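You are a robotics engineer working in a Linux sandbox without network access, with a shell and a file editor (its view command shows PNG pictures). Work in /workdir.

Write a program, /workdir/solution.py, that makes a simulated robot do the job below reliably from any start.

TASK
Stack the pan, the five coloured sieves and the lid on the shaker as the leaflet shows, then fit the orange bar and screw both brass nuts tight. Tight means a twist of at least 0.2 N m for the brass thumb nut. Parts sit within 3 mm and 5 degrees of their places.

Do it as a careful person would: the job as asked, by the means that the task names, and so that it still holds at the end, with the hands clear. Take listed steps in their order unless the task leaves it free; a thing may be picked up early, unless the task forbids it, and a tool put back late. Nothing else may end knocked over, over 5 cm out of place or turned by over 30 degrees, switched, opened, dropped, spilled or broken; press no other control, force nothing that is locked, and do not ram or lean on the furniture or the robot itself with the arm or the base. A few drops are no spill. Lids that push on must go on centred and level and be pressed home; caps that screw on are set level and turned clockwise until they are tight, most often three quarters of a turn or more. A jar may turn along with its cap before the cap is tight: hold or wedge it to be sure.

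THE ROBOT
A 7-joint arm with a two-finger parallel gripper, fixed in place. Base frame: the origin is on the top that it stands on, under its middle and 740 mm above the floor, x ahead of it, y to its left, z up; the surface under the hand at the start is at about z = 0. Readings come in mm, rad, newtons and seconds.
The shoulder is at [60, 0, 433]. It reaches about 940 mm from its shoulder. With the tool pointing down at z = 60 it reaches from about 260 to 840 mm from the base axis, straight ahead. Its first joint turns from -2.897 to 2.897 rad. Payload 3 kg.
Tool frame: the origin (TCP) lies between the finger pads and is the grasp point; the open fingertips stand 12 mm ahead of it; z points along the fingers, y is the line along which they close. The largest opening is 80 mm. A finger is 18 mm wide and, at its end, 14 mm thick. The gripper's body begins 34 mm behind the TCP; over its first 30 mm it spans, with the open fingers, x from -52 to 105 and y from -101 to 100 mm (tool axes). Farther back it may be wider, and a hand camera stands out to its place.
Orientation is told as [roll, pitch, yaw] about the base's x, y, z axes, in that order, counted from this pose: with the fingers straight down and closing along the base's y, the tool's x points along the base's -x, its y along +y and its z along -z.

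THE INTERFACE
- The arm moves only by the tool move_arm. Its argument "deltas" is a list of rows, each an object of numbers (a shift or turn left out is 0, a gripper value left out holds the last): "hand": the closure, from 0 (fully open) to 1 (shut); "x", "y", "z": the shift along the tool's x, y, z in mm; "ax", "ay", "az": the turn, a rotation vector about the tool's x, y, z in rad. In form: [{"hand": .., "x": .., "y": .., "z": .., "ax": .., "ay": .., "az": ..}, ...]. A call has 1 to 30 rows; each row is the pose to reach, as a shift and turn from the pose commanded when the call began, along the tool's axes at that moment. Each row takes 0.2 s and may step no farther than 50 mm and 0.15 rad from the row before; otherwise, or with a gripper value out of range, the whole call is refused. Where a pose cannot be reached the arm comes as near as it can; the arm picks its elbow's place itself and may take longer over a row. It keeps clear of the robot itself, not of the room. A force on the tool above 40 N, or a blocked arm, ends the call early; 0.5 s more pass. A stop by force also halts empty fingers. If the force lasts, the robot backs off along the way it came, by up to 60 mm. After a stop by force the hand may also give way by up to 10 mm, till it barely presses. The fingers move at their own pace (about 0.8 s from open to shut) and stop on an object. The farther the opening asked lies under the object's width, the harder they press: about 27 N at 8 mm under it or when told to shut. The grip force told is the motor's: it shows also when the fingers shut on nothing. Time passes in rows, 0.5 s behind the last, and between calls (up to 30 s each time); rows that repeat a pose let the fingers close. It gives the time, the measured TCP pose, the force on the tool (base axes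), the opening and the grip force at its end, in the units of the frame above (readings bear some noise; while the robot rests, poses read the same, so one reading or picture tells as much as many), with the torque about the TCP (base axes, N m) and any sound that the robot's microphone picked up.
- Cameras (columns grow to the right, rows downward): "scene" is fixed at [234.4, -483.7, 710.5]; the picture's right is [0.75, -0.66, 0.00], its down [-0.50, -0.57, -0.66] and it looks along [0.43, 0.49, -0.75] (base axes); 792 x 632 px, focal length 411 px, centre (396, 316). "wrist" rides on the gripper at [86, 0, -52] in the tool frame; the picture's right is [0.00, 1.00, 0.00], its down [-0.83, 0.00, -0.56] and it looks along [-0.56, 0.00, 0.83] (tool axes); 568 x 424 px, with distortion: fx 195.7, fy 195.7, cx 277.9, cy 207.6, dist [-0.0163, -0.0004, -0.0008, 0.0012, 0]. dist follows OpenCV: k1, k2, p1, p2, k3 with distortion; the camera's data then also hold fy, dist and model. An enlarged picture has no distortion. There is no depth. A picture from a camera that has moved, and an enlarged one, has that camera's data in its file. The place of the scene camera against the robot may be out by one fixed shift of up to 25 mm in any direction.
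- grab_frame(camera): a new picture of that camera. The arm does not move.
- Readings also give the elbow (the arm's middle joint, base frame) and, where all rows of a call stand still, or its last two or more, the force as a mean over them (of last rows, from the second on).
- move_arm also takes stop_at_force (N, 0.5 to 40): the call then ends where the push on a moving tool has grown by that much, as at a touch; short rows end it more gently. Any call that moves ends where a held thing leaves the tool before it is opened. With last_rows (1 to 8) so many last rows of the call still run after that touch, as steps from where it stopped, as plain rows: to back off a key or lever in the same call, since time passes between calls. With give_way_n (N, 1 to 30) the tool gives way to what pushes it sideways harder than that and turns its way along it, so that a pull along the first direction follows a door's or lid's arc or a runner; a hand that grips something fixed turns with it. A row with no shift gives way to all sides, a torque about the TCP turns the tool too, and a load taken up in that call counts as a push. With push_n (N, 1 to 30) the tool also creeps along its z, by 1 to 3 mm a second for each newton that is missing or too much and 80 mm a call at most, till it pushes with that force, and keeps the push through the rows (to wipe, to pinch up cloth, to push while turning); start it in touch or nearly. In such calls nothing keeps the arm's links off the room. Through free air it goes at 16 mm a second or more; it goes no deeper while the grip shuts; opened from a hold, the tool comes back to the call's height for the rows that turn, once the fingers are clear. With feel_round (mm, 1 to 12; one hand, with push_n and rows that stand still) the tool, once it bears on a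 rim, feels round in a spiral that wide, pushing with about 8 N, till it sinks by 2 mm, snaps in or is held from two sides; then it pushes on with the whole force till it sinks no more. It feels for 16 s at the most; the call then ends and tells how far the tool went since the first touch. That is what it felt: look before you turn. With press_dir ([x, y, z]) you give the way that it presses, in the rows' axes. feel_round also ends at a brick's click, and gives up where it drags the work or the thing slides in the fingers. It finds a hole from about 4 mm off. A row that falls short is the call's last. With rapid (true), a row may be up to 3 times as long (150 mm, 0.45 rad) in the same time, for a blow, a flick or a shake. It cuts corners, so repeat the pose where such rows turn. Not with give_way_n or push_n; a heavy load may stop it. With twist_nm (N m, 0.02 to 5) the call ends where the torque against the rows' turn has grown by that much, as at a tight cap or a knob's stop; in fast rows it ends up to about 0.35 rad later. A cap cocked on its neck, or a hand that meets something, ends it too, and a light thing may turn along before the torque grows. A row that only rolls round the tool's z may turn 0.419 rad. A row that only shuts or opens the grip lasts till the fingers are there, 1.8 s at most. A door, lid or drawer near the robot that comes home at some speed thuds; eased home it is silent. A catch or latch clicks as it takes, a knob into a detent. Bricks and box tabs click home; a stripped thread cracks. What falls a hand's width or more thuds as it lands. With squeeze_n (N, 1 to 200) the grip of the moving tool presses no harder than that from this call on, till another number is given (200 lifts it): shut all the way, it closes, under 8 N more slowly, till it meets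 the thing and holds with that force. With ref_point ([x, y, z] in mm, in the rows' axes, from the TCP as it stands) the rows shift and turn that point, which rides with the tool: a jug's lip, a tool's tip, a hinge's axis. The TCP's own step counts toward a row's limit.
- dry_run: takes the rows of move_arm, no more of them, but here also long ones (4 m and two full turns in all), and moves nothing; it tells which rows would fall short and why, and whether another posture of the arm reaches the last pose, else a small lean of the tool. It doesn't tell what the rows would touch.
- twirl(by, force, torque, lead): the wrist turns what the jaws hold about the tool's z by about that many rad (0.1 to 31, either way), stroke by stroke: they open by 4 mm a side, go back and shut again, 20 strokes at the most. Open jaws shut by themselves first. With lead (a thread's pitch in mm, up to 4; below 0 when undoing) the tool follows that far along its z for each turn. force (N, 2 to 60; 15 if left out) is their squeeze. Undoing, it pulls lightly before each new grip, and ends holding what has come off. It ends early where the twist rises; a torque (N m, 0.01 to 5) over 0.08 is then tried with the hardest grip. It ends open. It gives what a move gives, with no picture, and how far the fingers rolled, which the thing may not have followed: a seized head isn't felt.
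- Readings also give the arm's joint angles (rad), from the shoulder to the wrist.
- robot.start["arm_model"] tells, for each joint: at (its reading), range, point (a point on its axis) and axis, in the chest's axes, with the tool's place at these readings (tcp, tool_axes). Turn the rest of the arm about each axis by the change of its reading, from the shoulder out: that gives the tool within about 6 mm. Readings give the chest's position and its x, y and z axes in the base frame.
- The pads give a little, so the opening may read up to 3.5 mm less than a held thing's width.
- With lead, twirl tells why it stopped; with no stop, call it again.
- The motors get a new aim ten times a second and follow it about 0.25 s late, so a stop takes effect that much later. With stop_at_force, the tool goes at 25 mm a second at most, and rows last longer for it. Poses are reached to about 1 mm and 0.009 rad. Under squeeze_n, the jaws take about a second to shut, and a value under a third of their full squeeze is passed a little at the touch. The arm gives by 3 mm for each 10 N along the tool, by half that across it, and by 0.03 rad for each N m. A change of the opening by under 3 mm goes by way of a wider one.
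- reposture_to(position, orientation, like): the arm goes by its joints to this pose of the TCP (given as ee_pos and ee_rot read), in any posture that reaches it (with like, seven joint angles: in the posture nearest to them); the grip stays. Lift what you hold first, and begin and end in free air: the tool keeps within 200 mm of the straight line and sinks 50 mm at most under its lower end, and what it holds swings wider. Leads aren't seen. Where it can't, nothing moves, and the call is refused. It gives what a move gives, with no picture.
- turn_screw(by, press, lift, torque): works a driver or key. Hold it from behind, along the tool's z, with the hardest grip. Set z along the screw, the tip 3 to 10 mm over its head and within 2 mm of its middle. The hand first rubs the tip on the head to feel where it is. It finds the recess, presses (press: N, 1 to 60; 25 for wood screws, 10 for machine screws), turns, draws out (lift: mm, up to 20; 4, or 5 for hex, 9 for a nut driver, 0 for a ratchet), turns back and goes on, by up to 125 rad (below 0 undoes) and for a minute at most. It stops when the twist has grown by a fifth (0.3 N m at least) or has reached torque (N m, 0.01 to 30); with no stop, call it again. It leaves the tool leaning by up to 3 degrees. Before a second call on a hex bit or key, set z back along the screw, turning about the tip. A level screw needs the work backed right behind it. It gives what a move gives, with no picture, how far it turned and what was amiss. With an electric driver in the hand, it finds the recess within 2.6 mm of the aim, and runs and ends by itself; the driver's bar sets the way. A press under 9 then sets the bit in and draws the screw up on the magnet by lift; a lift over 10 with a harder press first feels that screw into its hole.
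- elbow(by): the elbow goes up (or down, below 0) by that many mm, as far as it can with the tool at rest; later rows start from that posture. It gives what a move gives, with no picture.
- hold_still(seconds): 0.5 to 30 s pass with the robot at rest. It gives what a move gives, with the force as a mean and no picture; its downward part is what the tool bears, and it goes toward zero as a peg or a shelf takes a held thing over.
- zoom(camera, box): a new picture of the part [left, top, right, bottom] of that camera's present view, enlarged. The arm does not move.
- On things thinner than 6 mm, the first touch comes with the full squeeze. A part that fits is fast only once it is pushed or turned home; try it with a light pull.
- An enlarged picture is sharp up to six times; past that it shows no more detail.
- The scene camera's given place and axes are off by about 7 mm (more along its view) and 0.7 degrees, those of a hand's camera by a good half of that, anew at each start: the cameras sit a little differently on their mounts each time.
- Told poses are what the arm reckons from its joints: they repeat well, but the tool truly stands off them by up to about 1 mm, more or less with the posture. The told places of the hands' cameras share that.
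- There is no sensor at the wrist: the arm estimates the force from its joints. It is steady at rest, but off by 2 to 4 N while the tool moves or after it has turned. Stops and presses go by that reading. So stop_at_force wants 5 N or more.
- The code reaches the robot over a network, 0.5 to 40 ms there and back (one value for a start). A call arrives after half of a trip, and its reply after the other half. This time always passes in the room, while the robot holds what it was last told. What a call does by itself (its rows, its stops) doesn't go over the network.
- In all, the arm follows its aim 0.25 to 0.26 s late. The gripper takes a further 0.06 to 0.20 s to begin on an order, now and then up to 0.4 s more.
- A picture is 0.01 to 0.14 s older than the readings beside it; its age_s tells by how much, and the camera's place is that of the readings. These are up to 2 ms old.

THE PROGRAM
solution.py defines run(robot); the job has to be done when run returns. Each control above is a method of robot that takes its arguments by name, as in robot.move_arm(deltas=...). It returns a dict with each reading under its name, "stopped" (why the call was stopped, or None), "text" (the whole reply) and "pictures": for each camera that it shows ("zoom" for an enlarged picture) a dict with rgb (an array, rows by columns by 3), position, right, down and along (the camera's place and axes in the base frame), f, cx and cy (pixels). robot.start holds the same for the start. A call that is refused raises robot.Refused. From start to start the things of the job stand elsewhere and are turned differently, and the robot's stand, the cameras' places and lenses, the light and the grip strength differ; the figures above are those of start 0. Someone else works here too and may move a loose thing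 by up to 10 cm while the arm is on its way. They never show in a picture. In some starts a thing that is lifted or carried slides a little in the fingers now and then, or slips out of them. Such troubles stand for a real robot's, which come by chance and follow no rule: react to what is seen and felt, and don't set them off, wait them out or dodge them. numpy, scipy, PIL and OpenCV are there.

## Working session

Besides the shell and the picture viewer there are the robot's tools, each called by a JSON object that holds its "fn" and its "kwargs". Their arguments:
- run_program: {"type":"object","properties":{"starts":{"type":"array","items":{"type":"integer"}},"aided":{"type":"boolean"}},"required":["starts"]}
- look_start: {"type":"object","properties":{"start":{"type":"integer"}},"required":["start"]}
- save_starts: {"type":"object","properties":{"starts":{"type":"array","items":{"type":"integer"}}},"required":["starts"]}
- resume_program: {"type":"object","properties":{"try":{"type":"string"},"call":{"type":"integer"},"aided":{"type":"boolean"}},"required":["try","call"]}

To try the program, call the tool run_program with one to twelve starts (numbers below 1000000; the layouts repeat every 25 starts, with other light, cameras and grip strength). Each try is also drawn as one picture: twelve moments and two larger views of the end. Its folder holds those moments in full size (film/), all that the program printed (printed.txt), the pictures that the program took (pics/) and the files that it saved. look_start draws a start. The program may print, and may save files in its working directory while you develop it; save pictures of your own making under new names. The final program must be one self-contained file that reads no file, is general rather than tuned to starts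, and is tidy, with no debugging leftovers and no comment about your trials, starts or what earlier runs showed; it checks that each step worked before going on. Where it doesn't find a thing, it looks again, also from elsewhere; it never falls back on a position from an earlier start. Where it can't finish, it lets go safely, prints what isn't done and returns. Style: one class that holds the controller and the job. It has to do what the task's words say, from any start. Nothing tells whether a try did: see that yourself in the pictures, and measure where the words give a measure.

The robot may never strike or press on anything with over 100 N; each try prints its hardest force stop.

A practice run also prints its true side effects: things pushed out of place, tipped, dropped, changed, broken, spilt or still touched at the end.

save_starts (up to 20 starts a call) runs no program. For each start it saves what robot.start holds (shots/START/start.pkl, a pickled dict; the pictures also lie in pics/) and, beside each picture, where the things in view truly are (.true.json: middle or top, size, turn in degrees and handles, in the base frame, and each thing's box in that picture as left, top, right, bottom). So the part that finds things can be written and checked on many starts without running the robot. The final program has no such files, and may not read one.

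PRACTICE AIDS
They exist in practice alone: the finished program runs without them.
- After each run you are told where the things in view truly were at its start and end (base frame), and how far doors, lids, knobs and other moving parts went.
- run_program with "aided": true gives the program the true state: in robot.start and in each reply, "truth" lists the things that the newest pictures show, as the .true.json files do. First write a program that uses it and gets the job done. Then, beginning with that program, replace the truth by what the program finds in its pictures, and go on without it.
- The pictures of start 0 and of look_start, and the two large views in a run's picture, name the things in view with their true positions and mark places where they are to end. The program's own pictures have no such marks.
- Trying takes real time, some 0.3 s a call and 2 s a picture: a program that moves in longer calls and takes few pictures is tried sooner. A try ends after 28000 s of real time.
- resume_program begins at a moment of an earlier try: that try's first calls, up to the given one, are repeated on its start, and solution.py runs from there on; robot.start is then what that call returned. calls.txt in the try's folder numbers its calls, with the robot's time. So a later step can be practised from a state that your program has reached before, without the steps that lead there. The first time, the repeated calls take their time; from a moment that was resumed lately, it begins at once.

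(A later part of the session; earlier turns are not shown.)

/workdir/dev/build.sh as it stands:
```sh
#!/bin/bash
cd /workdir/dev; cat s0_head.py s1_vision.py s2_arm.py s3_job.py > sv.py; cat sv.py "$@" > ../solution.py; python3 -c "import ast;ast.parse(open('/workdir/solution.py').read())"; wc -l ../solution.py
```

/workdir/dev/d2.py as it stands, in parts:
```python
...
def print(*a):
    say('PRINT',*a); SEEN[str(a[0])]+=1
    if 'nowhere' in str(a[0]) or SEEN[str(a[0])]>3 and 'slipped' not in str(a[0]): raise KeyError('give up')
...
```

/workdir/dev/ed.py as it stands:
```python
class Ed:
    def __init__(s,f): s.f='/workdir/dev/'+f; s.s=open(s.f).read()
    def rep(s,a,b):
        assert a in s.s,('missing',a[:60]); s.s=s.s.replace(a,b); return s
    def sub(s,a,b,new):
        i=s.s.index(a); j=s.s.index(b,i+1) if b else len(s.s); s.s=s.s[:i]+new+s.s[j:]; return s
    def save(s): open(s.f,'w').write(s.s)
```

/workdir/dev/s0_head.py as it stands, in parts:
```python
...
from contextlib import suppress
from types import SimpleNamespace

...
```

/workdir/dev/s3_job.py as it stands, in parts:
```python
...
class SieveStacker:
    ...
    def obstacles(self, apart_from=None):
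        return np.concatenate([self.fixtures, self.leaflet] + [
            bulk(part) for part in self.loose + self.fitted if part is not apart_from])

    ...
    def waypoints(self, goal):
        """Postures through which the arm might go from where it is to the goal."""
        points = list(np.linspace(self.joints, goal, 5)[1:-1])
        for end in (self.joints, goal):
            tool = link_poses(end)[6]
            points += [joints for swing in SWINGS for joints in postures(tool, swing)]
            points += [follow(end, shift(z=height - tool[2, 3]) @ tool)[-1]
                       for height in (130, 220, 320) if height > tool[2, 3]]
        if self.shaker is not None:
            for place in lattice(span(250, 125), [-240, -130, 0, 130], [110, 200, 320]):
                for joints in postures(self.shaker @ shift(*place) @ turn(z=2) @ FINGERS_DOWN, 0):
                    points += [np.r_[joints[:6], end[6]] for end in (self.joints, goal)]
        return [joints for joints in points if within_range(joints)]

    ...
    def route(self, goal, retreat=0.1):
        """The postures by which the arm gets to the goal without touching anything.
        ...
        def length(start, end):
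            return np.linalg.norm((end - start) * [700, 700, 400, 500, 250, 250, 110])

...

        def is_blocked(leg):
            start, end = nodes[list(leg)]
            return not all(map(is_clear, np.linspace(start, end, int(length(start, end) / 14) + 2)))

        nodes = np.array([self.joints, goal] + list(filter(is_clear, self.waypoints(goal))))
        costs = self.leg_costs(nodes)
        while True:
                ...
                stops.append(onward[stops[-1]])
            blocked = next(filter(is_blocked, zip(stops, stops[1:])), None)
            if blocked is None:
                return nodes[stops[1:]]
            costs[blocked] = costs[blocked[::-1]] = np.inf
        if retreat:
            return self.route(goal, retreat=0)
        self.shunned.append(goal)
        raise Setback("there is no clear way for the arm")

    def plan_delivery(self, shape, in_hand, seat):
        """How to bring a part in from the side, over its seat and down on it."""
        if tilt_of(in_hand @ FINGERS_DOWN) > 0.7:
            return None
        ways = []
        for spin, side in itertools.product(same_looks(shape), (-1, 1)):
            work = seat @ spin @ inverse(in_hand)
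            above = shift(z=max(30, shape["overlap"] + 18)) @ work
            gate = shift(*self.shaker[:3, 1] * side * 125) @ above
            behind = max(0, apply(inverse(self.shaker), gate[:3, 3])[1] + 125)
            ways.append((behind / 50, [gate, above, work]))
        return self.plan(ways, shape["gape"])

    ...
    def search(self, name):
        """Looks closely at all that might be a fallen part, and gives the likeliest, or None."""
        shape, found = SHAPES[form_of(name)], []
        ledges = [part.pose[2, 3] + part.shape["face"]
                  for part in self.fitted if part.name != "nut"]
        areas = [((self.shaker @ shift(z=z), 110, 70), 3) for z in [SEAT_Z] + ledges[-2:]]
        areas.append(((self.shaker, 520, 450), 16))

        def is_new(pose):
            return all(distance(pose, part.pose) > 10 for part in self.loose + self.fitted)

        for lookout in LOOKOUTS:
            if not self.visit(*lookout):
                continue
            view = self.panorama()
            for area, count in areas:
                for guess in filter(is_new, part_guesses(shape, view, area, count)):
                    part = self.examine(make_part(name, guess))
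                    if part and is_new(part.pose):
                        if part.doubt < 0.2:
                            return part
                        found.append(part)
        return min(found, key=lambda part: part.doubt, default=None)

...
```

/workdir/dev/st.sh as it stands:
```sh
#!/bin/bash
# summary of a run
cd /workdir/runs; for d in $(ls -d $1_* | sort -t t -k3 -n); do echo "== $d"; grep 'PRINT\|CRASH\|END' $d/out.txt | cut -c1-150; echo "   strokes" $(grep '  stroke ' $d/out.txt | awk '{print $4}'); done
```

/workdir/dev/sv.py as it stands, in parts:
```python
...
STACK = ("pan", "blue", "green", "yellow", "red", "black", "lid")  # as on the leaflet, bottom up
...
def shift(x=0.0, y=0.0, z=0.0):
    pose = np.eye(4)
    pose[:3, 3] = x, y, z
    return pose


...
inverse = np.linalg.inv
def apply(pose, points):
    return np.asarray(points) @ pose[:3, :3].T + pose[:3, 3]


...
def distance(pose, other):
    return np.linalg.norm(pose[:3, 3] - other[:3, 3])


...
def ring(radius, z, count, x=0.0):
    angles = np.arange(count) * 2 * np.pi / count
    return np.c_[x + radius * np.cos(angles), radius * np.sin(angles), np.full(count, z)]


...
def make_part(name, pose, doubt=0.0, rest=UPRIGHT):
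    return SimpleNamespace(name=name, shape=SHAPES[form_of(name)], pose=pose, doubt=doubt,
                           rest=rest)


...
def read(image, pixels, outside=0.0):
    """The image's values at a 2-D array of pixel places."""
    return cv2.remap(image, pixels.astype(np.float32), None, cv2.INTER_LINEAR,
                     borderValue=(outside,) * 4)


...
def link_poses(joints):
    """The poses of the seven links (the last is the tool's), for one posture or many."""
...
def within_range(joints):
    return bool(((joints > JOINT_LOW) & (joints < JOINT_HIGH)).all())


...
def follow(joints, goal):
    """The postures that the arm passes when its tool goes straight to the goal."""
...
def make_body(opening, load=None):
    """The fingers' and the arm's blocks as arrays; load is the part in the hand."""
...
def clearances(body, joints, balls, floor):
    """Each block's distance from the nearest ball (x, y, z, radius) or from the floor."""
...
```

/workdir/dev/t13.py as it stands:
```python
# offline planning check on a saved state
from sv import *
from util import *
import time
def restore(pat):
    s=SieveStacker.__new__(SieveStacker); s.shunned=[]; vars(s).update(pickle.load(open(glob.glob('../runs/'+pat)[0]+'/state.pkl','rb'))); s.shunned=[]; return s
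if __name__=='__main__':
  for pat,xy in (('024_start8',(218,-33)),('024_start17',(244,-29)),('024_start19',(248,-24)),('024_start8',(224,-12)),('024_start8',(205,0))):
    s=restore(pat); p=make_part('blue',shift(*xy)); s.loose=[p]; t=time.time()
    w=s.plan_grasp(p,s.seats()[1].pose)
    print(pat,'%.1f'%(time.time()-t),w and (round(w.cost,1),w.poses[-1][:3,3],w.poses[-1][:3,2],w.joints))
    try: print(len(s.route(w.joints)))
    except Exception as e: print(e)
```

View /workdir/dev/a.png

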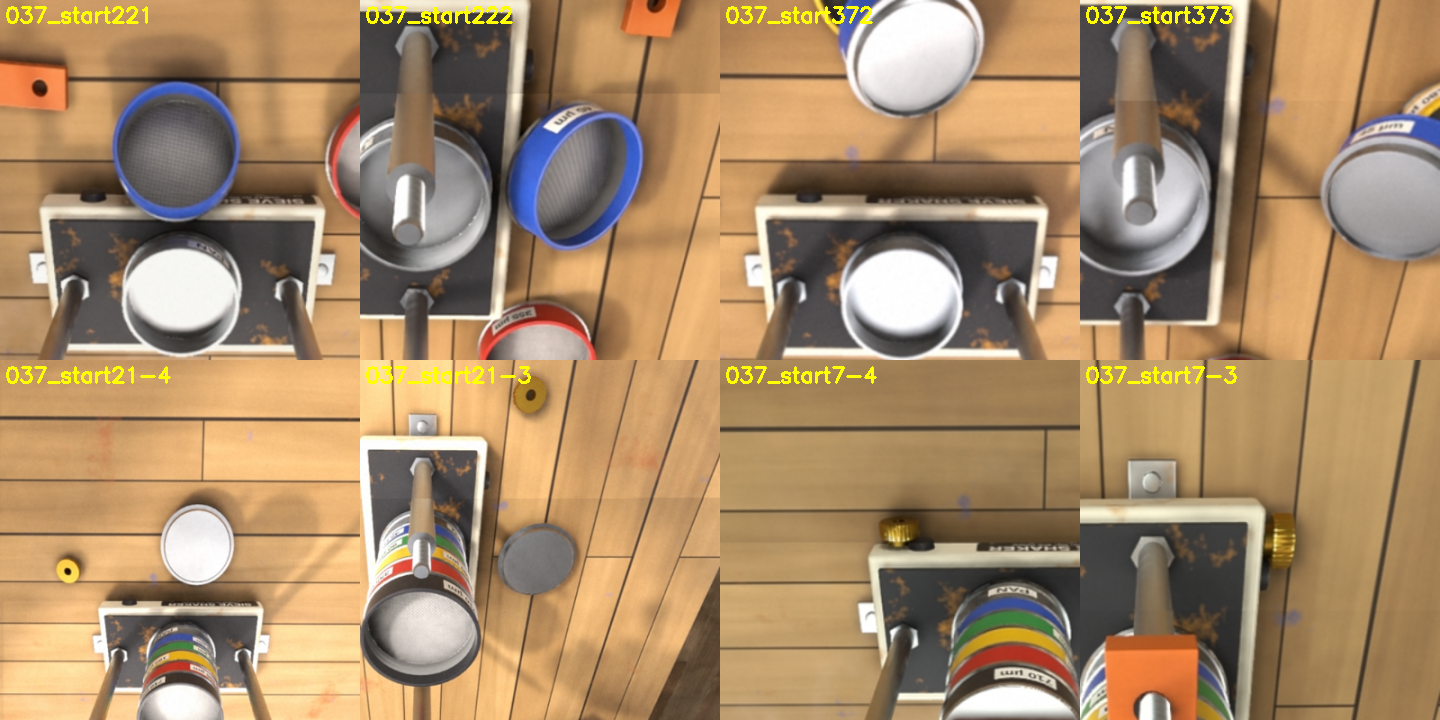

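```bash
cd /workdir/dev && python3 - <<'E'
from ed import Ed
Ed('s3_job.py').rep('''        areas.append(((self.shaker, 520, 450), 16))

        def is_new(pose):
            return all(distance(pose, part.pose) > 10 for part in self.loose + self.fitted)
''','''        areas.append(((self.shaker, 520, 450), 16))
        known = [part for part in self.loose + self.fitted if part.doubt < 0.35]

        def is_new(pose):
            return all(distance(pose, part.pose) > 10 for part in known)
''').rep("if part and is_new(part.pose):","if part and part.doubt < 0.33 and is_new(part.pose):").rep('''            points += [follow(end, shift(z=height - tool[2, 3]) @ tool)[-1]
                       for height in (130, 220, 320) if height > tool[2, 3]]
''','''            lifts = [(0, 0, z - tool[2, 3]) for z in (130, 220, 320) if z > tool[2, 3]]
            points += [follow(end, shift(*way) @ tool)[-1] for way in [*lifts, *ring(80, 20, 6)]]
''').save()
E
./build.sh; cat > t32.py <<'E'
from t13 import *
import re
def case(run):
    s=restore(run); lines=open(f'../runs/{run}/out.txt').read().split('\n')
    k=[i for i,l in enumerate(lines) if 'no clear way' in l][0]
    q=lambda l:np.array(re.findall(r"'\[(.*)\]'",l)[0].split(),float)
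    goal=q(lines[k-1]); s.joints=q([l for l in lines[:k] if 'plan_delivery' in l][-1]); s.tool=link_poses(s.joints)[6]
    name=[l for l in lines[:k] if 'FIT' in l][-1].split()[-1]; n=STACK.index(name); s.fitted=s.fitted[:n]
    s.loose=[make_part(a,s.shaker@shift(float(x),float(y))) for a,x,y in re.findall(r'(\w+)\(([-\d.]+),([-\d.]+),',[l for l in lines if 'survey' in l][0]) if a not in STACK[:n]]
    s.opening=22; t=time.time()
    try: print(run,[apply(inverse(s.shaker),link_poses(j)[6][:3,3]).round() for j in s.route(goal)])
    except Exception as e: print(run,e)
    print(time.time()-t)
for r in ('038_start310','038_start312','039_start318'): case(r)
E
python3 t32.py
```

```text
1572 ../solution.py
038_start310 there is no clear way for the arm
101.41965675354004
038_start312 [array([-192.,  -40.,  320.]), array([-171.,   37.,   98.]), array([-192.,  -40.,   78.])]
7.049494981765747
039_start318 [array([-125.,   -0.,  320.]), array([-125.,  130.,  200.]), array([-204.,   40.,   98.]), array([-164.,  -29.,   78.])]
49.38493299484253
```

```bash
cd /workdir/dev && python3 - <<'E'
from ed import Ed
Ed('s3_job.py').rep('''        def is_blocked(leg):
            start, end = nodes[list(leg)]
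            return not all(map(is_clear, np.linspace(start, end, int(length(start, end) / 14) + 2)))
''','''        @cache
        def is_blocked(leg):
            start, end = nodes[list(leg)]
            passed = np.linspace(start, end, int(length(start, end) / 14) + 2)
            return not all(map(is_clear, np.random.default_rng(0).permutation(passed)))
''').save()
Ed('s0_head.py').rep("from types import","from functools import cache\nfrom types import").save()
E
./build.sh; python3 --version; cat > t33.py <<'E'
exec(open('t32.py').read().replace("    s.opening=22; t=time.time()\n","""    s.opening=22; t=time.time()
    body,balls=make_body(22),s.obstacles(); g=lambda j:clearances(body,j,balls,30).round()
    print(g(goal)); tool=link_poses(goal)[6]
    for w in ring(80,20,6):
        j=follow(goal,shift(*w)@tool)[-1]; print(apply(inverse(s.shaker),link_poses(j)[6][:3,3]).round(),within_range(j),np.min([g(x) for x in np.linspace(goal,j,8)],0))
"""))
E
python3 t33.py
```

```text
1575 ../solution.py
Python 3.13.15
[ 36.  36.  54.  54.  64.  86.  26.  37.  53.  54.  90.  98.  82. 114. 123. 213.]
[-116.   90.   98.] True [ 36.  36.  54.  54.  63.  86. -20.  10.  42.  54.  78.  49.  38. 114. 123. 213.]
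[-193.  111.   98.] True [ 36.  36.  54.  54.  64.  86.  13.  36.  53.  54.  90.  95.  79. 114. 123. 213.]
[-250.   54.   98.] False [ 36.  36.  54.  54.  64.  86.  26.  37.  53.  54.  90.  57.  82.  87.  97. 213.]
[-229.  -23.   98.] False [ 36.  36.  54.  54.  57.  86.  26.  37.  53.  53.  56.  18.  71.  40.  78. 213.]
[-152.  -44.   98.] True [ 36.  36.  54.  42.  -5.  74.  26.  37.  33. -11.  72.  73.  82.  82. 105. 213.]
[-95.  13.  98.] True [ 15.   8.  15.   8.  -5.  37.   7.  -7. -23. -14.  10.  63.  34. 108. 123. 213.]
038_start310 there is no clear way for the arm
13.555492639541626
[ 36.  36.  50.  54.  32.  23.  13.  43.  73.  88.  89.  42. 128.  44. 104.  52.]
[-135.  -96.   98.] True [ 36.  36.  50.  54.  32.  23.  -2.  27.  58.  62.  89.  42. 126.  44. 104.  52.]
[-114.  -19.   98.] True [ 28.  30.  28.  30.  15.  23.  -6. -10.  -7.   8.  29.  42.  65.  44. 104.  52.]
[-171.   37.   98.] True [36. 36. 50. 54. 32. 23. 12. 36. 50. 74. 50. 29. 72. 41. 87. 28.]
[-248.   17.   98.] True [ 36.  36.  50.  54.  32.  23.  13.  43.  73.  82.  89. -20.  62. -21.  34.  -3.]
[-269.  -60.   98.] False [-14.  -6.  -1.   2.  18.  19.  13.  43.  73.  57.  85.  10.  74.   9.  58.  24.]
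[-213. -117.   98.] False [-14.  -6.  -1.   2.  21.  19.  13.  43.  73.  85.  88.  26.  78.  41.  81.  52.]
038_start312 [array([-192.,  -40.,  320.]), array([-171.,   37.,   98.]), array([-192.,  -40.,   78.])]
1.8381586074829102
[ 36.  36.  54.  54.  34.  86.  50.  57.  43.  24.  82.  78. 109.  96. 112. 213.]
[-84. -29.  98.] True [ 34.  -3.  34. -12. -24.  12.  43.  25. -18. -26.  23.  74.  46.  95. 112. 213.]
[-124.   40.   98.] True [ 36.  36.  46.  44.  32.  74.  -1. -12.  11.  22.  47.  65.  36.  96. 112. 187.]
[-204.   40.   98.] True [ 36.  36.  54.  54.  34.  76.  20.  39.  43.  24.  82.  78.  98.  96. 112. 151.]
[-244.  -29.   98.] False [ 36.  36.  49.  54.  32.  42.  50.  57.  43.  24.  57.  18.  71.  50.  78. 167.]
[-204.  -98.   98.] False [ 36.  36.  54.  54.  31.  72.  50.  57.  43.  23.  64.   7.  60.  26.  73. 213.]
[-124.  -98.   98.] True [ 36.  36.  54.  47. -13.  77.  50.  57.  39.  -7.  79.  78. 109.  86. 107. 213.]
039_start318 [array([-125.,   -0.,  320.]), array([-125.,  130.,  200.]), array([-204.,   40.,   98.]), array([-164.,  -29.,   78.])]
4.653288125991821
```

```bash
cd /workdir/dev && ./build.sh d2.py; rm -f ../runs/0{0,1}*/log.pkl
```

```text
1651 ../solution.py
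```

{"fn": "run_program", "kwargs": {"starts": [325,326,327,328,329,330,331,332,333,334,335,336]}}

```text
start 325: the program ran to its end; ended at 606 s after 452 calls; force stops 0; side effects: none; picture: runs/043_start325/film.png
truly, at the start (base frame, mm): sieve pan middle [783.0, -360.0, 15.0], turned -37.0 degrees; blue sieve middle [342.0, -127.0, 15.0], turned -66.0 degrees; green sieve middle [471.0, -380.0, 15.0], turned 76.0 degrees; yellow sieve middle [466.0, -35.0, 15.0], turned -47.0 degrees; red sieve middle [368.0, -300.0, 15.0], turned -70.0 degrees; black sieve middle [359.0, 67.0, 15.0], turned -6.0 degrees; sieve lid middle [684.0, -278.0, 14.0], turned -150.0 degrees; clamp bar middle [587.0, -116.0, 6.0], turned -73.0 degrees; brass thumb nut middle [592.0, -399.0, 7.0], turned -113.0 degrees; brass thumb nut middle [630.0, -445.0, 7.0], turned -101.0 degrees
truly, at the end (base frame, mm): sieve pan middle [506.0, -216.0, 51.0], turned 36.0 degrees; blue sieve middle [506.0, -216.0, 75.0], turned -80.0 degrees; green sieve middle [506.0, -216.0, 99.0], turned 91.0 degrees; yellow sieve middle [505.0, -216.0, 123.0], turned -64.0 degrees; red sieve middle [506.0, -216.0, 147.0], turned -69.0 degrees; black sieve middle [506.0, -216.0, 171.0], turned -66.0 degrees; sieve lid middle [506.0, -216.0, 194.0], turned -180.0 degrees; clamp bar middle [505.0, -216.0, 214.0], turned -45.0 degrees; brass thumb nut middle [558.0, -268.0, 227.0], turned -125.0 degrees; brass thumb nut middle [453.0, -163.0, 227.0], turned 162.0 degrees; sieve leaflet middle [715.0, 40.0, 133.0], turned -41.0 degrees; bearing bar middle [772.0, -468.0, 15.0], turned -45.0 degrees

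start 326: the program ran to its end; ended at 547 s after 390 calls; force stops 0; side effects: none; picture: runs/043_start326/film.png
truly, at the start (base frame, mm): sieve pan middle [745.0, 299.0, 15.0], turned 146.0 degrees; blue sieve middle [270.0, 64.0, 15.0], turned -22.0 degrees; green sieve middle [601.0, 167.0, 15.0], turned 74.0 degrees; yellow sieve middle [465.0, 68.0, 15.0], turned -18.0 degrees; red sieve middle [284.0, 285.0, 15.0], turned -4.0 degrees; black sieve middle [148.0, 306.0, 15.0], turned 172.0 degrees; sieve lid middle [618.0, 329.0, 14.0], turned 59.0 degrees; clamp bar middle [453.0, 366.0, 6.0], turned -15.0 degrees; brass thumb nut middle [742.0, 96.0, 7.0], turned 76.0 degrees; brass thumb nut middle [613.0, 78.0, 7.0], turned -135.0 degrees; yellow t-shirt middle [-20.0, 361.0, 35.0], its own corners (two of the hem, then the upper outer ends) [[-15.0, 442.0, 2.0], [3.0, 366.0, 1.0], [-118.0, 345.0, 1.0], [53.0, 422.0, 3.0]], the middle of its top edge [-73.0, 269.0, 2.0], 17% lying open; sieve leaflet middle [464.0, 540.0, 133.0], turned -4.0 degrees
truly, at the end (base frame, mm): sieve pan middle [460.0, 204.0, 51.0], turned -139.0 degrees; blue sieve middle [460.0, 205.0, 75.0], turned -158.0 degrees; green sieve middle [460.0, 205.0, 99.0], turned 105.0 degrees; yellow sieve middle [460.0, 205.0, 123.0], turned -39.0 degrees; red sieve middle [460.0, 205.0, 147.0], turned -34.0 degrees; black sieve middle [460.0, 205.0, 171.0], turned 101.0 degrees; sieve lid middle [460.0, 205.0, 194.0], turned 74.0 degrees; clamp bar middle [459.0, 205.0, 214.0], turned 0.0 degrees; brass thumb nut middle [386.0, 205.0, 227.0], turned 78.0 degrees; brass thumb nut middle [534.0, 205.0, 227.0], turned -179.0 degrees; sieve leaflet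 middle [464.0, 540.0, 133.0], turned -4.0 degrees; bearing bar middle [827.0, 215.0, 15.0], turned 0.0 degrees

start 327: the program ran to its end; ended at 807 s after 564 calls; force stops 0; side effects: none; picture: runs/043_start327/film.png
truly, at the start (base frame, mm): sieve pan middle [740.0, -318.0, 15.0], turned -134.0 degrees; blue sieve middle [225.0, 31.0, 15.0], turned -63.0 degrees; green sieve middle [609.0, -359.0, 15.0], turned -97.0 degrees; yellow sieve middle [442.0, 24.0, 15.0], turned -169.0 degrees; red sieve middle [307.0, -156.0, 15.0], turned -22.0 degrees; black sieve middle [401.0, 179.0, 15.0], turned 12.0 degrees; sieve lid middle [660.0, -220.0, 14.0], turned 114.0 degrees; clamp bar middle [552.0, -99.0, 6.0], turned -45.0 degrees; brass thumb nut middle [474.0, -351.0, 7.0], turned 106.0 degrees; brass thumb nut middle [569.0, -180.0, 7.0], turned 69.0 degrees
truly, at the end (base frame, mm): sieve pan middle [470.0, -181.0, 51.0], turned -59.0 degrees; blue sieve middle [470.0, -181.0, 75.0], turned 2.0 degrees; green sieve middle [470.0, -180.0, 99.0], turned 128.0 degrees; yellow sieve middle [470.0, -180.0, 123.0], turned 128.0 degrees; red sieve middle [470.0, -180.0, 147.0], turned -84.0 degrees; black sieve middle [471.0, -180.0, 171.0], turned -60.0 degrees; sieve lid middle [471.0, -181.0, 194.0], turned 123.0 degrees; clamp bar middle [469.0, -180.0, 214.0], turned -45.0 degrees; brass thumb nut middle [418.0, -128.0, 227.0], turned 68.0 degrees; brass thumb nut middle [523.0, -233.0, 227.0], turned 149.0 degrees; sieve leaflet middle [710.0, 48.0, 133.0], turned -47.0 degrees; bearing bar middle [737.0, -433.0, 15.0], turned -45.0 degrees

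start 328: the program ran to its end; ended at 547 s after 403 calls; force stops 0; side effects: none; picture: runs/043_start328/film.png
truly, at the start (base frame, mm): sieve pan middle [817.0, -204.0, 15.0], turned -125.0 degrees; blue sieve middle [206.0, 18.0, 15.0], turned -104.0 degrees; green sieve middle [495.0, -363.0, 15.0], turned 135.0 degrees; yellow sieve middle [424.0, 77.0, 15.0], turned -109.0 degrees; red sieve middle [352.0, -38.0, 15.0], turned -62.0 degrees; black sieve middle [341.0, -210.0, 15.0], turned 51.0 degrees; sieve lid middle [658.0, -324.0, 14.0], turned 128.0 degrees; clamp bar middle [545.0, -68.0, 6.0], turned 0.0 degrees; brass thumb nut middle [602.0, -385.0, 7.0], turned 96.0 degrees; brass thumb nut middle [663.0, -147.0, 7.0], turned -34.0 degrees
truly, at the end (base frame, mm): sieve pan middle [470.0, -180.0, 51.0], turned -48.0 degrees; blue sieve middle [470.0, -180.0, 75.0], turned -109.0 degrees; green sieve middle [470.0, -181.0, 99.0], turned 134.0 degrees; yellow sieve middle [470.0, -180.0, 123.0], turned -169.0 degrees; red sieve middle [470.0, -180.0, 147.0], turned 178.0 degrees; black sieve middle [470.0, -181.0, 171.0], turned 50.0 degrees; sieve lid middle [471.0, -180.0, 194.0], turned 142.0 degrees; clamp bar middle [470.0, -180.0, 214.0], turned -45.0 degrees; brass thumb nut middle [418.0, -128.0, 227.0], turned 100.0 degrees; brass thumb nut middle [523.0, -233.0, 227.0], turned -60.0 degrees; bearing bar middle [737.0, -433.0, 15.0], turned -45.0 degrees; sieve leaflet middle [677.0, 93.0, 133.0], turned -40.0 degrees

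start 329: the program ran to its end; ended at 560 s after 403 calls; force stops 0; side effects: none; picture: runs/043_start329/film.png
truly, at the start (base frame, mm): sieve pan middle [656.0, -262.0, 15.0], turned 130.0 degrees; blue sieve middle [224.0, -12.0, 15.0], turned -100.0 degrees; green sieve middle [457.0, -389.0, 15.0], turned -21.0 degrees; yellow sieve middle [373.0, -292.0, 15.0], turned -139.0 degrees; red sieve middle [293.0, -186.0, 15.0], turned 179.0 degrees; black sieve middle [327.0, 111.0, 15.0], turned 165.0 degrees; sieve lid middle [568.0, -430.0, 14.0], turned 46.0 degrees; clamp bar middle [448.0, -24.0, 6.0], turned -21.0 degrees; brass thumb nut middle [605.0, -152.0, 7.0], turned 29.0 degrees; brass thumb nut middle [714.0, -189.0, 7.0], turned -69.0 degrees; sieve leaflet middle [718.0, 64.0, 133.0], turned -47.0 degrees
truly, at the end (base frame, mm): sieve pan middle [470.0, -180.0, 51.0], turned 29.0 degrees; blue sieve middle [470.0, -181.0, 75.0], turned -176.0 degrees; green sieve middle [470.0, -180.0, 99.0], turned -9.0 degrees; yellow sieve middle [470.0, -181.0, 123.0], turned -140.0 degrees; red sieve middle [471.0, -180.0, 147.0], turned 132.0 degrees; black sieve middle [470.0, -180.0, 171.0], turned 45.0 degrees; sieve lid middle [470.0, -180.0, 194.0], turned 76.0 degrees; clamp bar middle [470.0, -181.0, 214.0], turned -45.0 degrees; brass thumb nut middle [418.0, -128.0, 227.0], turned 23.0 degrees; brass thumb nut middle [523.0, -233.0, 227.0], turned -117.0 degrees; sieve leaflet middle [718.0, 64.0, 133.0], turned -47.0 degrees; bearing bar middle [737.0, -433.0, 15.0], turned -45.0 degrees

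start 330: the program ran to its end; ended at 561 s after 400 calls; force stops 0; side effects: none; picture: runs/043_start330/film.png
truly, at the start (base frame, mm): sieve pan middle [750.0, 258.0, 15.0], turned 9.0 degrees; blue sieve middle [233.0, 109.0, 15.0], turned -36.0 degrees; green sieve middle [576.0, 79.0, 15.0], turned 68.0 degrees; yellow sieve middle [324.0, 335.0, 15.0], turned 124.0 degrees; red sieve middle [432.0, 17.0, 15.0], turned -89.0 degrees; black sieve middle [203.0, 266.0, 15.0], turned -89.0 degrees; sieve lid middle [627.0, 220.0, 14.0], turned 17.0 degrees; clamp bar middle [478.0, 345.0, 6.0], turned -36.0 degrees; brass thumb nut middle [766.0, 23.0, 7.0], turned 129.0 degrees; brass thumb nut middle [723.0, 373.0, 7.0], turned -150.0 degrees
truly, at the end (base frame, mm): sieve pan middle [460.0, 205.0, 51.0], turned 100.0 degrees; blue sieve middle [461.0, 205.0, 75.0], turned -111.0 degrees; green sieve middle [461.0, 205.0, 99.0], turned -7.0 degrees; yellow sieve middle [460.0, 205.0, 123.0], turned 48.0 degrees; red sieve middle [460.0, 205.0, 147.0], turned -89.0 degrees; black sieve middle [460.0, 205.0, 171.0], turned -161.0 degrees; sieve lid middle [460.0, 205.0, 194.0], turned -28.0 degrees; clamp bar middle [461.0, 205.0, 214.0], turned 0.0 degrees; brass thumb nut middle [534.0, 205.0, 227.0], turned 134.0 degrees; brass thumb nut middle [386.0, 205.0, 227.0], turned -175.0 degrees; sieve leaflet middle [478.0, 526.0, 133.0], turned 1.0 degrees; bearing bar middle [827.0, 215.0, 15.0], turned 0.0 degrees

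start 331: the program ran to its end; ended at 528 s after 384 calls; force stops 0; side effects: none; picture: runs/043_start331/film.png
truly, at the start (base frame, mm): sieve pan middle [284.0, -763.0, 15.0], turned -78.0 degrees; blue sieve middle [16.0, -456.0, 15.0], turned -30.0 degrees; green sieve middle [-7.0, -658.0, 15.0], turned -68.0 degrees; yellow sieve middle [296.0, -292.0, 15.0], turned 86.0 degrees; red sieve middle [27.0, -311.0, 15.0], turned 134.0 degrees; black sieve middle [187.0, -273.0, 15.0], turned -85.0 degrees; sieve lid middle [260.0, -628.0, 14.0], turned -54.0 degrees; clamp bar middle [293.0, -461.0, 6.0], turned -70.0 degrees; brass thumb nut middle [78.0, -783.0, 7.0], turned 125.0 degrees; brass thumb nut middle [161.0, -616.0, 7.0], turned -43.0 degrees; sieve leaflet middle [482.0, -426.0, 133.0], turned -90.0 degrees
truly, at the end (base frame, mm): sieve pan middle [155.0, -460.0, 51.0], turned -3.0 degrees; blue sieve middle [156.0, -460.0, 75.0], turned 17.0 degrees; green sieve middle [156.0, -460.0, 99.0], turned -39.0 degrees; yellow sieve middle [155.0, -460.0, 123.0], turned 42.0 degrees; red sieve middle [155.0, -460.0, 147.0], turned 133.0 degrees; black sieve middle [155.0, -460.0, 171.0], turned -114.0 degrees; sieve lid middle [156.0, -460.0, 194.0], turned -95.0 degrees; clamp bar middle [156.0, -460.0, 214.0], turned -90.0 degrees; brass thumb nut middle [155.0, -534.0, 227.0], turned 85.0 degrees; brass thumb nut middle [155.0, -386.0, 227.0], turned -83.0 degrees; sieve leaflet middle [482.0, -426.0, 133.0], turned -90.0 degrees; bearing bar middle [165.0, -827.0, 15.0], turned -90.0 degrees

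start 332: the program ran to its end; ended at 639 s after 482 calls; force stops 0; side effects: none; picture: runs/043_start332/film.png
truly, at the start (base frame, mm): sieve pan middle [710.0, -347.0, 15.0], turned -34.0 degrees; blue sieve middle [239.0, -32.0, 15.0], turned -100.0 degrees; green sieve middle [449.0, -457.0, 15.0], turned -138.0 degrees; yellow sieve middle [419.0, 56.0, 15.0], turned -77.0 degrees; red sieve middle [553.0, -69.0, 15.0], turned -19.0 degrees; black sieve middle [292.0, 115.0, 15.0], turned -67.0 degrees; sieve lid middle [652.0, -203.0, 14.0], turned 47.0 degrees; clamp bar middle [327.0, -176.0, 6.0], turned 123.0 degrees; brass thumb nut middle [606.0, -341.0, 7.0], turned 27.0 degrees; brass thumb nut middle [525.0, -310.0, 7.0], turned 158.0 degrees
truly, at the end (base frame, mm): sieve pan middle [470.0, -181.0, 51.0], turned 41.0 degrees; blue sieve middle [470.0, -181.0, 75.0], turned -125.0 degrees; green sieve middle [470.0, -181.0, 99.0], turned -109.0 degrees; yellow sieve middle [470.0, -181.0, 123.0], turned -122.0 degrees; red sieve middle [471.0, -181.0, 147.0], turned 86.0 degrees; black sieve middle [471.0, -181.0, 171.0], turned 127.0 degrees; sieve lid middle [471.0, -180.0, 194.0], turned 62.0 degrees; clamp bar middle [470.0, -181.0, 214.0], turned 135.0 degrees; brass thumb nut middle [523.0, -233.0, 227.0], turned 20.0 degrees; brass thumb nut middle [418.0, -128.0, 227.0], turned 148.0 degrees; sieve leaflet middle [711.0, 23.0, 133.0], turned -42.0 degrees; bearing bar middle [737.0, -433.0, 15.0], turned -45.0 degrees

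start 333: the program ran to its end; ended at 654 s after 460 calls; force stops 0; side effects: none; picture: runs/043_start333/film.png
truly, at the start (base frame, mm): sieve pan middle [728.0, -313.0, 15.0], turned 137.0 degrees; blue sieve middle [218.0, -33.0, 15.0], turned -68.0 degrees; green sieve middle [609.0, -380.0, 15.0], turned -60.0 degrees; yellow sieve middle [410.0, 13.0, 15.0], turned -18.0 degrees; red sieve middle [294.0, -222.0, 15.0], turned 51.0 degrees; black sieve middle [295.0, 107.0, 15.0], turned 114.0 degrees; sieve lid middle [613.0, -229.0, 14.0], turned -46.0 degrees; clamp bar middle [420.0, -351.0, 6.0], turned 140.0 degrees; brass thumb nut middle [688.0, -120.0, 7.0], turned -56.0 degrees; brass thumb nut middle [581.0, -295.0, 7.0], turned 137.0 degrees; sieve leaflet middle [730.0, 22.0, 133.0], turned -45.0 degrees
truly, at the end (base frame, mm): sieve pan middle [471.0, -181.0, 51.0], turned -147.0 degrees; blue sieve middle [471.0, -180.0, 75.0], turned 98.0 degrees; green sieve middle [471.0, -181.0, 99.0], turned -90.0 degrees; yellow sieve middle [470.0, -181.0, 123.0], turned -95.0 degrees; red sieve middle [471.0, -180.0, 147.0], turned 50.0 degrees; black sieve middle [471.0, -180.0, 171.0], turned -36.0 degrees; sieve lid middle [472.0, -179.0, 194.0], turned -76.0 degrees; clamp bar middle [470.0, -181.0, 214.0], turned 135.0 degrees; brass thumb nut middle [418.0, -128.0, 227.0], turned 41.0 degrees; brass thumb nut middle [523.0, -233.0, 227.0], turned 94.0 degrees; sieve leaflet middle [730.0, 22.0, 133.0], turned -45.0 degrees; bearing bar middle [737.0, -433.0, 15.0], turned -45.0 degrees

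start 334: the program ran to its end; ended at 578 s after 409 calls; force stops 0; side effects: none; picture: runs/043_start334/film.png
truly, at the start (base frame, mm): sieve pan middle [598.0, -329.0, 15.0], turned 139.0 degrees; blue sieve middle [302.0, -87.0, 15.0], turned -77.0 degrees; green sieve middle [471.0, -383.0, 15.0], turned 5.0 degrees; yellow sieve middle [459.0, 13.0, 15.0], turned -69.0 degrees; red sieve middle [371.0, -295.0, 15.0], turned -113.0 degrees; black sieve middle [329.0, 129.0, 15.0], turned -18.0 degrees; sieve lid middle [721.0, -288.0, 14.0], turned 49.0 degrees; clamp bar middle [574.0, -103.0, 6.0], turned 104.0 degrees; brass thumb nut middle [516.0, -467.0, 7.0], turned -107.0 degrees; brass thumb nut middle [653.0, -487.0, 7.0], turned 83.0 degrees
truly, at the end (base frame, mm): sieve pan middle [470.0, -180.0, 51.0], turned 49.0 degrees; blue sieve middle [470.0, -181.0, 75.0], turned 134.0 degrees; green sieve middle [471.0, -181.0, 99.0], turned 21.0 degrees; yellow sieve middle [470.0, -181.0, 123.0], turned -143.0 degrees; red sieve middle [470.0, -181.0, 147.0], turned -6.0 degrees; black sieve middle [470.0, -180.0, 171.0], turned -92.0 degrees; sieve lid middle [470.0, -180.0, 194.0], turned -11.0 degrees; clamp bar middle [470.0, -180.0, 214.0], turned -45.0 degrees; brass thumb nut middle [418.0, -128.0, 227.0], turned -101.0 degrees; brass thumb nut middle [523.0, -233.0, 227.0], turned 72.0 degrees; sieve leaflet middle [685.0, 38.0, 133.0], turned -46.0 degrees; bearing bar middle [737.0, -433.0, 15.0], turned -45.0 degrees

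start 335: the program ran to its end; ended at 622 s after 447 calls; force stops 3, the hardest at 40 N; side effects: none; picture: runs/043_start335/film.png
truly, at the start (base frame, mm): sieve pan middle [654.0, -397.0, 15.0], turned -65.0 degrees; blue sieve middle [248.0, 35.0, 15.0], turned -59.0 degrees; green sieve middle [682.0, -227.0, 15.0], turned -49.0 degrees; yellow sieve middle [409.0, -34.0, 15.0], turned -11.0 degrees; red sieve middle [399.0, -287.0, 15.0], turned -37.0 degrees; black sieve middle [358.0, 131.0, 15.0], turned 72.0 degrees; sieve lid middle [463.0, -421.0, 14.0], turned 142.0 degrees; clamp bar middle [579.0, -83.0, 6.0], turned -46.0 degrees; brass thumb nut middle [850.0, -224.0, 7.0], turned -85.0 degrees; brass thumb nut middle [783.0, -353.0, 7.0], turned 87.0 degrees
truly, at the end (base frame, mm): sieve pan middle [471.0, -181.0, 51.0], turned 55.0 degrees; blue sieve middle [471.0, -181.0, 75.0], turned -76.0 degrees; green sieve middle [471.0, -181.0, 99.0], turned -109.0 degrees; yellow sieve middle [470.0, -181.0, 123.0], turned 3.0 degrees; red sieve middle [470.0, -181.0, 147.0], turned -38.0 degrees; black sieve middle [471.0, -180.0, 171.0], turned 12.0 degrees; sieve lid middle [471.0, -181.0, 194.0], turned 172.0 degrees; clamp bar middle [470.0, -181.0, 214.0], turned -45.0 degrees; brass thumb nut middle [418.0, -128.0, 227.0], turned 24.0 degrees; brass thumb nut middle [523.0, -233.0, 227.0], turned -139.0 degrees; sieve leaflet middle [713.0, 64.0, 133.0], turned -46.0 degrees; bearing bar middle [737.0, -433.0, 15.0], turned -45.0 degrees

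start 336: the program ran to its end; ended at 559 s after 402 calls; force stops 0; side effects: none; picture: runs/043_start336/film.png
truly, at the start (base frame, mm): sieve pan middle [764.0, -349.0, 15.0], turned 60.0 degrees; blue sieve middle [221.0, -41.0, 15.0], turned -88.0 degrees; green sieve middle [509.0, -522.0, 15.0], turned -23.0 degrees; yellow sieve middle [461.0, 10.0, 15.0], turned -38.0 degrees; red sieve middle [355.0, -125.0, 15.0], turned -5.0 degrees; black sieve middle [413.0, 144.0, 15.0], turned 131.0 degrees; sieve lid middle [671.0, -281.0, 14.0], turned -40.0 degrees; clamp bar middle [580.0, -117.0, 6.0], turned -62.0 degrees; brass thumb nut middle [707.0, -457.0, 7.0], turned 76.0 degrees; brass thumb nut middle [625.0, -510.0, 7.0], turned -121.0 degrees; yellow t-shirt middle [277.0, 234.0, 35.0], its own corners (two of the hem, then the upper outer ends) [[337.0, 288.0, 2.0], [296.0, 221.0, 1.0], [195.0, 292.0, 1.0], [371.0, 225.0, 3.0]], the middle of its top edge [174.0, 206.0, 2.0], 17% lying open; sieve leaflet middle [748.0, -33.0, 133.0], turned -47.0 degrees
truly, at the end (base frame, mm): sieve pan middle [505.0, -216.0, 51.0], turned 120.0 degrees; blue sieve middle [506.0, -217.0, 75.0], turned -88.0 degrees; green sieve middle [506.0, -217.0, 99.0], turned 5.0 degrees; yellow sieve middle [506.0, -216.0, 123.0], turned -82.0 degrees; red sieve middle [506.0, -216.0, 147.0], turned -20.0 degrees; black sieve middle [506.0, -216.0, 171.0], turned 70.0 degrees; sieve lid middle [506.0, -216.0, 194.0], turned -10.0 degrees; clamp bar middle [506.0, -216.0, 214.0], turned -45.0 degrees; brass thumb nut middle [453.0, -163.0, 227.0], turned -128.0 degrees; brass thumb nut middle [558.0, -268.0, 227.0], turned -131.0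 degrees; sieve leaflet middle [748.0, -33.0, 133.0], turned -47.0 degrees; bearing bar middle [772.0, -468.0, 15.0], turned -45.0 degrees
```

```bash
cd /workdir/dev && ./st.sh 043; grep '40 N' ../runs/043_*/out.txt | cut -c1-330; cat ../runs/043_*/printed.txt | head
```

```text
== 043_start325
 606.2 PRINT The stack is built and clamped.
 606.2 END grip 22.6 real 1050 shaker [ 505.67 -215.88] -45.1
   strokes 0.38+ 0.25+ 0.29+ 0.45+
== 043_start326
 546.7 PRINT The stack is built and clamped.
 546.7 END grip 36.3 real 891 shaker [459.44 205.52] 0.2
   strokes 0.57+ 0.54+
== 043_start327
  86.4 PRINT Setback: the blue slipped out of the fingers
 117.8 PRINT Setback: the blue slipped out of the fingers
 227.5 PRINT Setback: the blue slipped out of the fingers
 252.3 PRINT Setback: the blue slipped out of the fingers
 276.4 PRINT Setback: the blue slipped out of the fingers
 807.1 PRINT The stack is built and clamped.
 807.1 END grip 27.4 real 1244 shaker [ 469.8  -180.01] -44.9
   strokes 0.36+ 0.47+
== 043_start328
 546.8 PRINT The stack is built and clamped.
 546.8 END grip 37.6 real 937 shaker [ 470.67 -179.93] -45.0
   strokes 0.43+ 0.48+
== 043_start329
 559.8 PRINT The stack is built and clamped.
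 559.8 END grip 34.5 real 952 shaker [ 470.23 -181.38] -45.1
   strokes 0.53+ 0.52+
== 043_start330
 101.9 PRINT Setback: the green isn't where it was seen
 560.5 PRINT The stack is built and clamped.
 560.5 END grip 30.5 real 962 shaker [460.28 203.94] -0.2
   strokes 0.39+ 0.52+
== 043_start331
 528.1 PRINT The stack is built and clamped.
 528.1 END grip 37.6 real 915 shaker [ 154.97 -459.86] -90.1
   strokes 0.46+ 0.58+
== 043_start332
 639.0 PRINT The stack is built and clamped.
 639.0 END grip 20.7 real 1033 shaker [ 470.15 -181.13] -45.2
   strokes 0.22+ 0.20+ 0.31+ 0.17+ 0.37+
== 043_start333
 654.3 PRINT The stack is built and clamped.
 654.3 END grip 35.5 real 1135 shaker [ 470.52 -180.07] -45.0
   strokes 0.35+ 0.29+ 0.28+ 0.31+
== 043_start334
 185.8 PRINT Setback: the red isn't where it was seen
 578.0 PRINT The stack is built and clamped.
 578.0 END grip 38.2 real 1004 shaker [ 469.76 -180.75] -45.0
   strokes 0.31+ 0.38+
== 043_start335
 428.4 PRINT Setback: the nut isn't where it was seen
 467.2 PRINT Setback: the nut can't be made out in the fingers
 469.6 PRINT Setback: the force on the tool passed its limit at 40 N (the readings are from after the stop); the commanded pose is now the measured on
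 621.6 PRINT The stack is built and clamped.
 621.6 END grip 37.5 real 1061 shaker [ 470.17 -180.41] -45.0
   strokes 0.70+ 0.26+ 0.50+
== 043_start336
 559.2 PRINT The stack is built and clamped.
 559.2 END grip 32.5 real 917 shaker [ 505.47 -215.78] -44.9
   strokes 0.46+ 0.43+
../runs/043_start335/out.txt: 468.1   NOTE move (72.2,-0.5,245.8|z -0.299,-0.078,-1.0|x 15) [1.9, -0.4, -2.1] 25.5 [-0.56  0.33  0.09  2.09 -0.01  1.03 -3.08] stopped in row 2: the force on the tool passed its limit at 40 N (the readings are from after the stop); the commanded pose is now the measured one
../runs/043_start335/out.txt: 469.6   NOTE travel (71.2,-0.7,249.2|z -0.303,-0.078,-0.9|x 15) [1.5, -0.8, -0.6] 25.3 [-0.56  0.33  0.09  2.09 -0.01  1.04 -3.08] stopped: the force on the tool passed its limit at 40 N (the readings are from after the stop); the commanded pose is now the measured one
../runs/043_start335/out.txt: 469.6 PRINT Setback: the force on the tool passed its limit at 40 N (the readings are from after the stop); the commanded pose is now the measured one
../runs/043_start335/out.txt: 470.5   NOTE move (70.5,-0.8,252.2|z -0.307,-0.080,-0.9|x 15) [1.3, 0.6, -1.3] 25.0 [-0.56  0.32  0.09  2.09 -0.01  1.05 -3.07] stopped in row 2: the force on the tool passed its limit at 40 N (the readings are from after the stop); the commanded pose is now the measured one
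```

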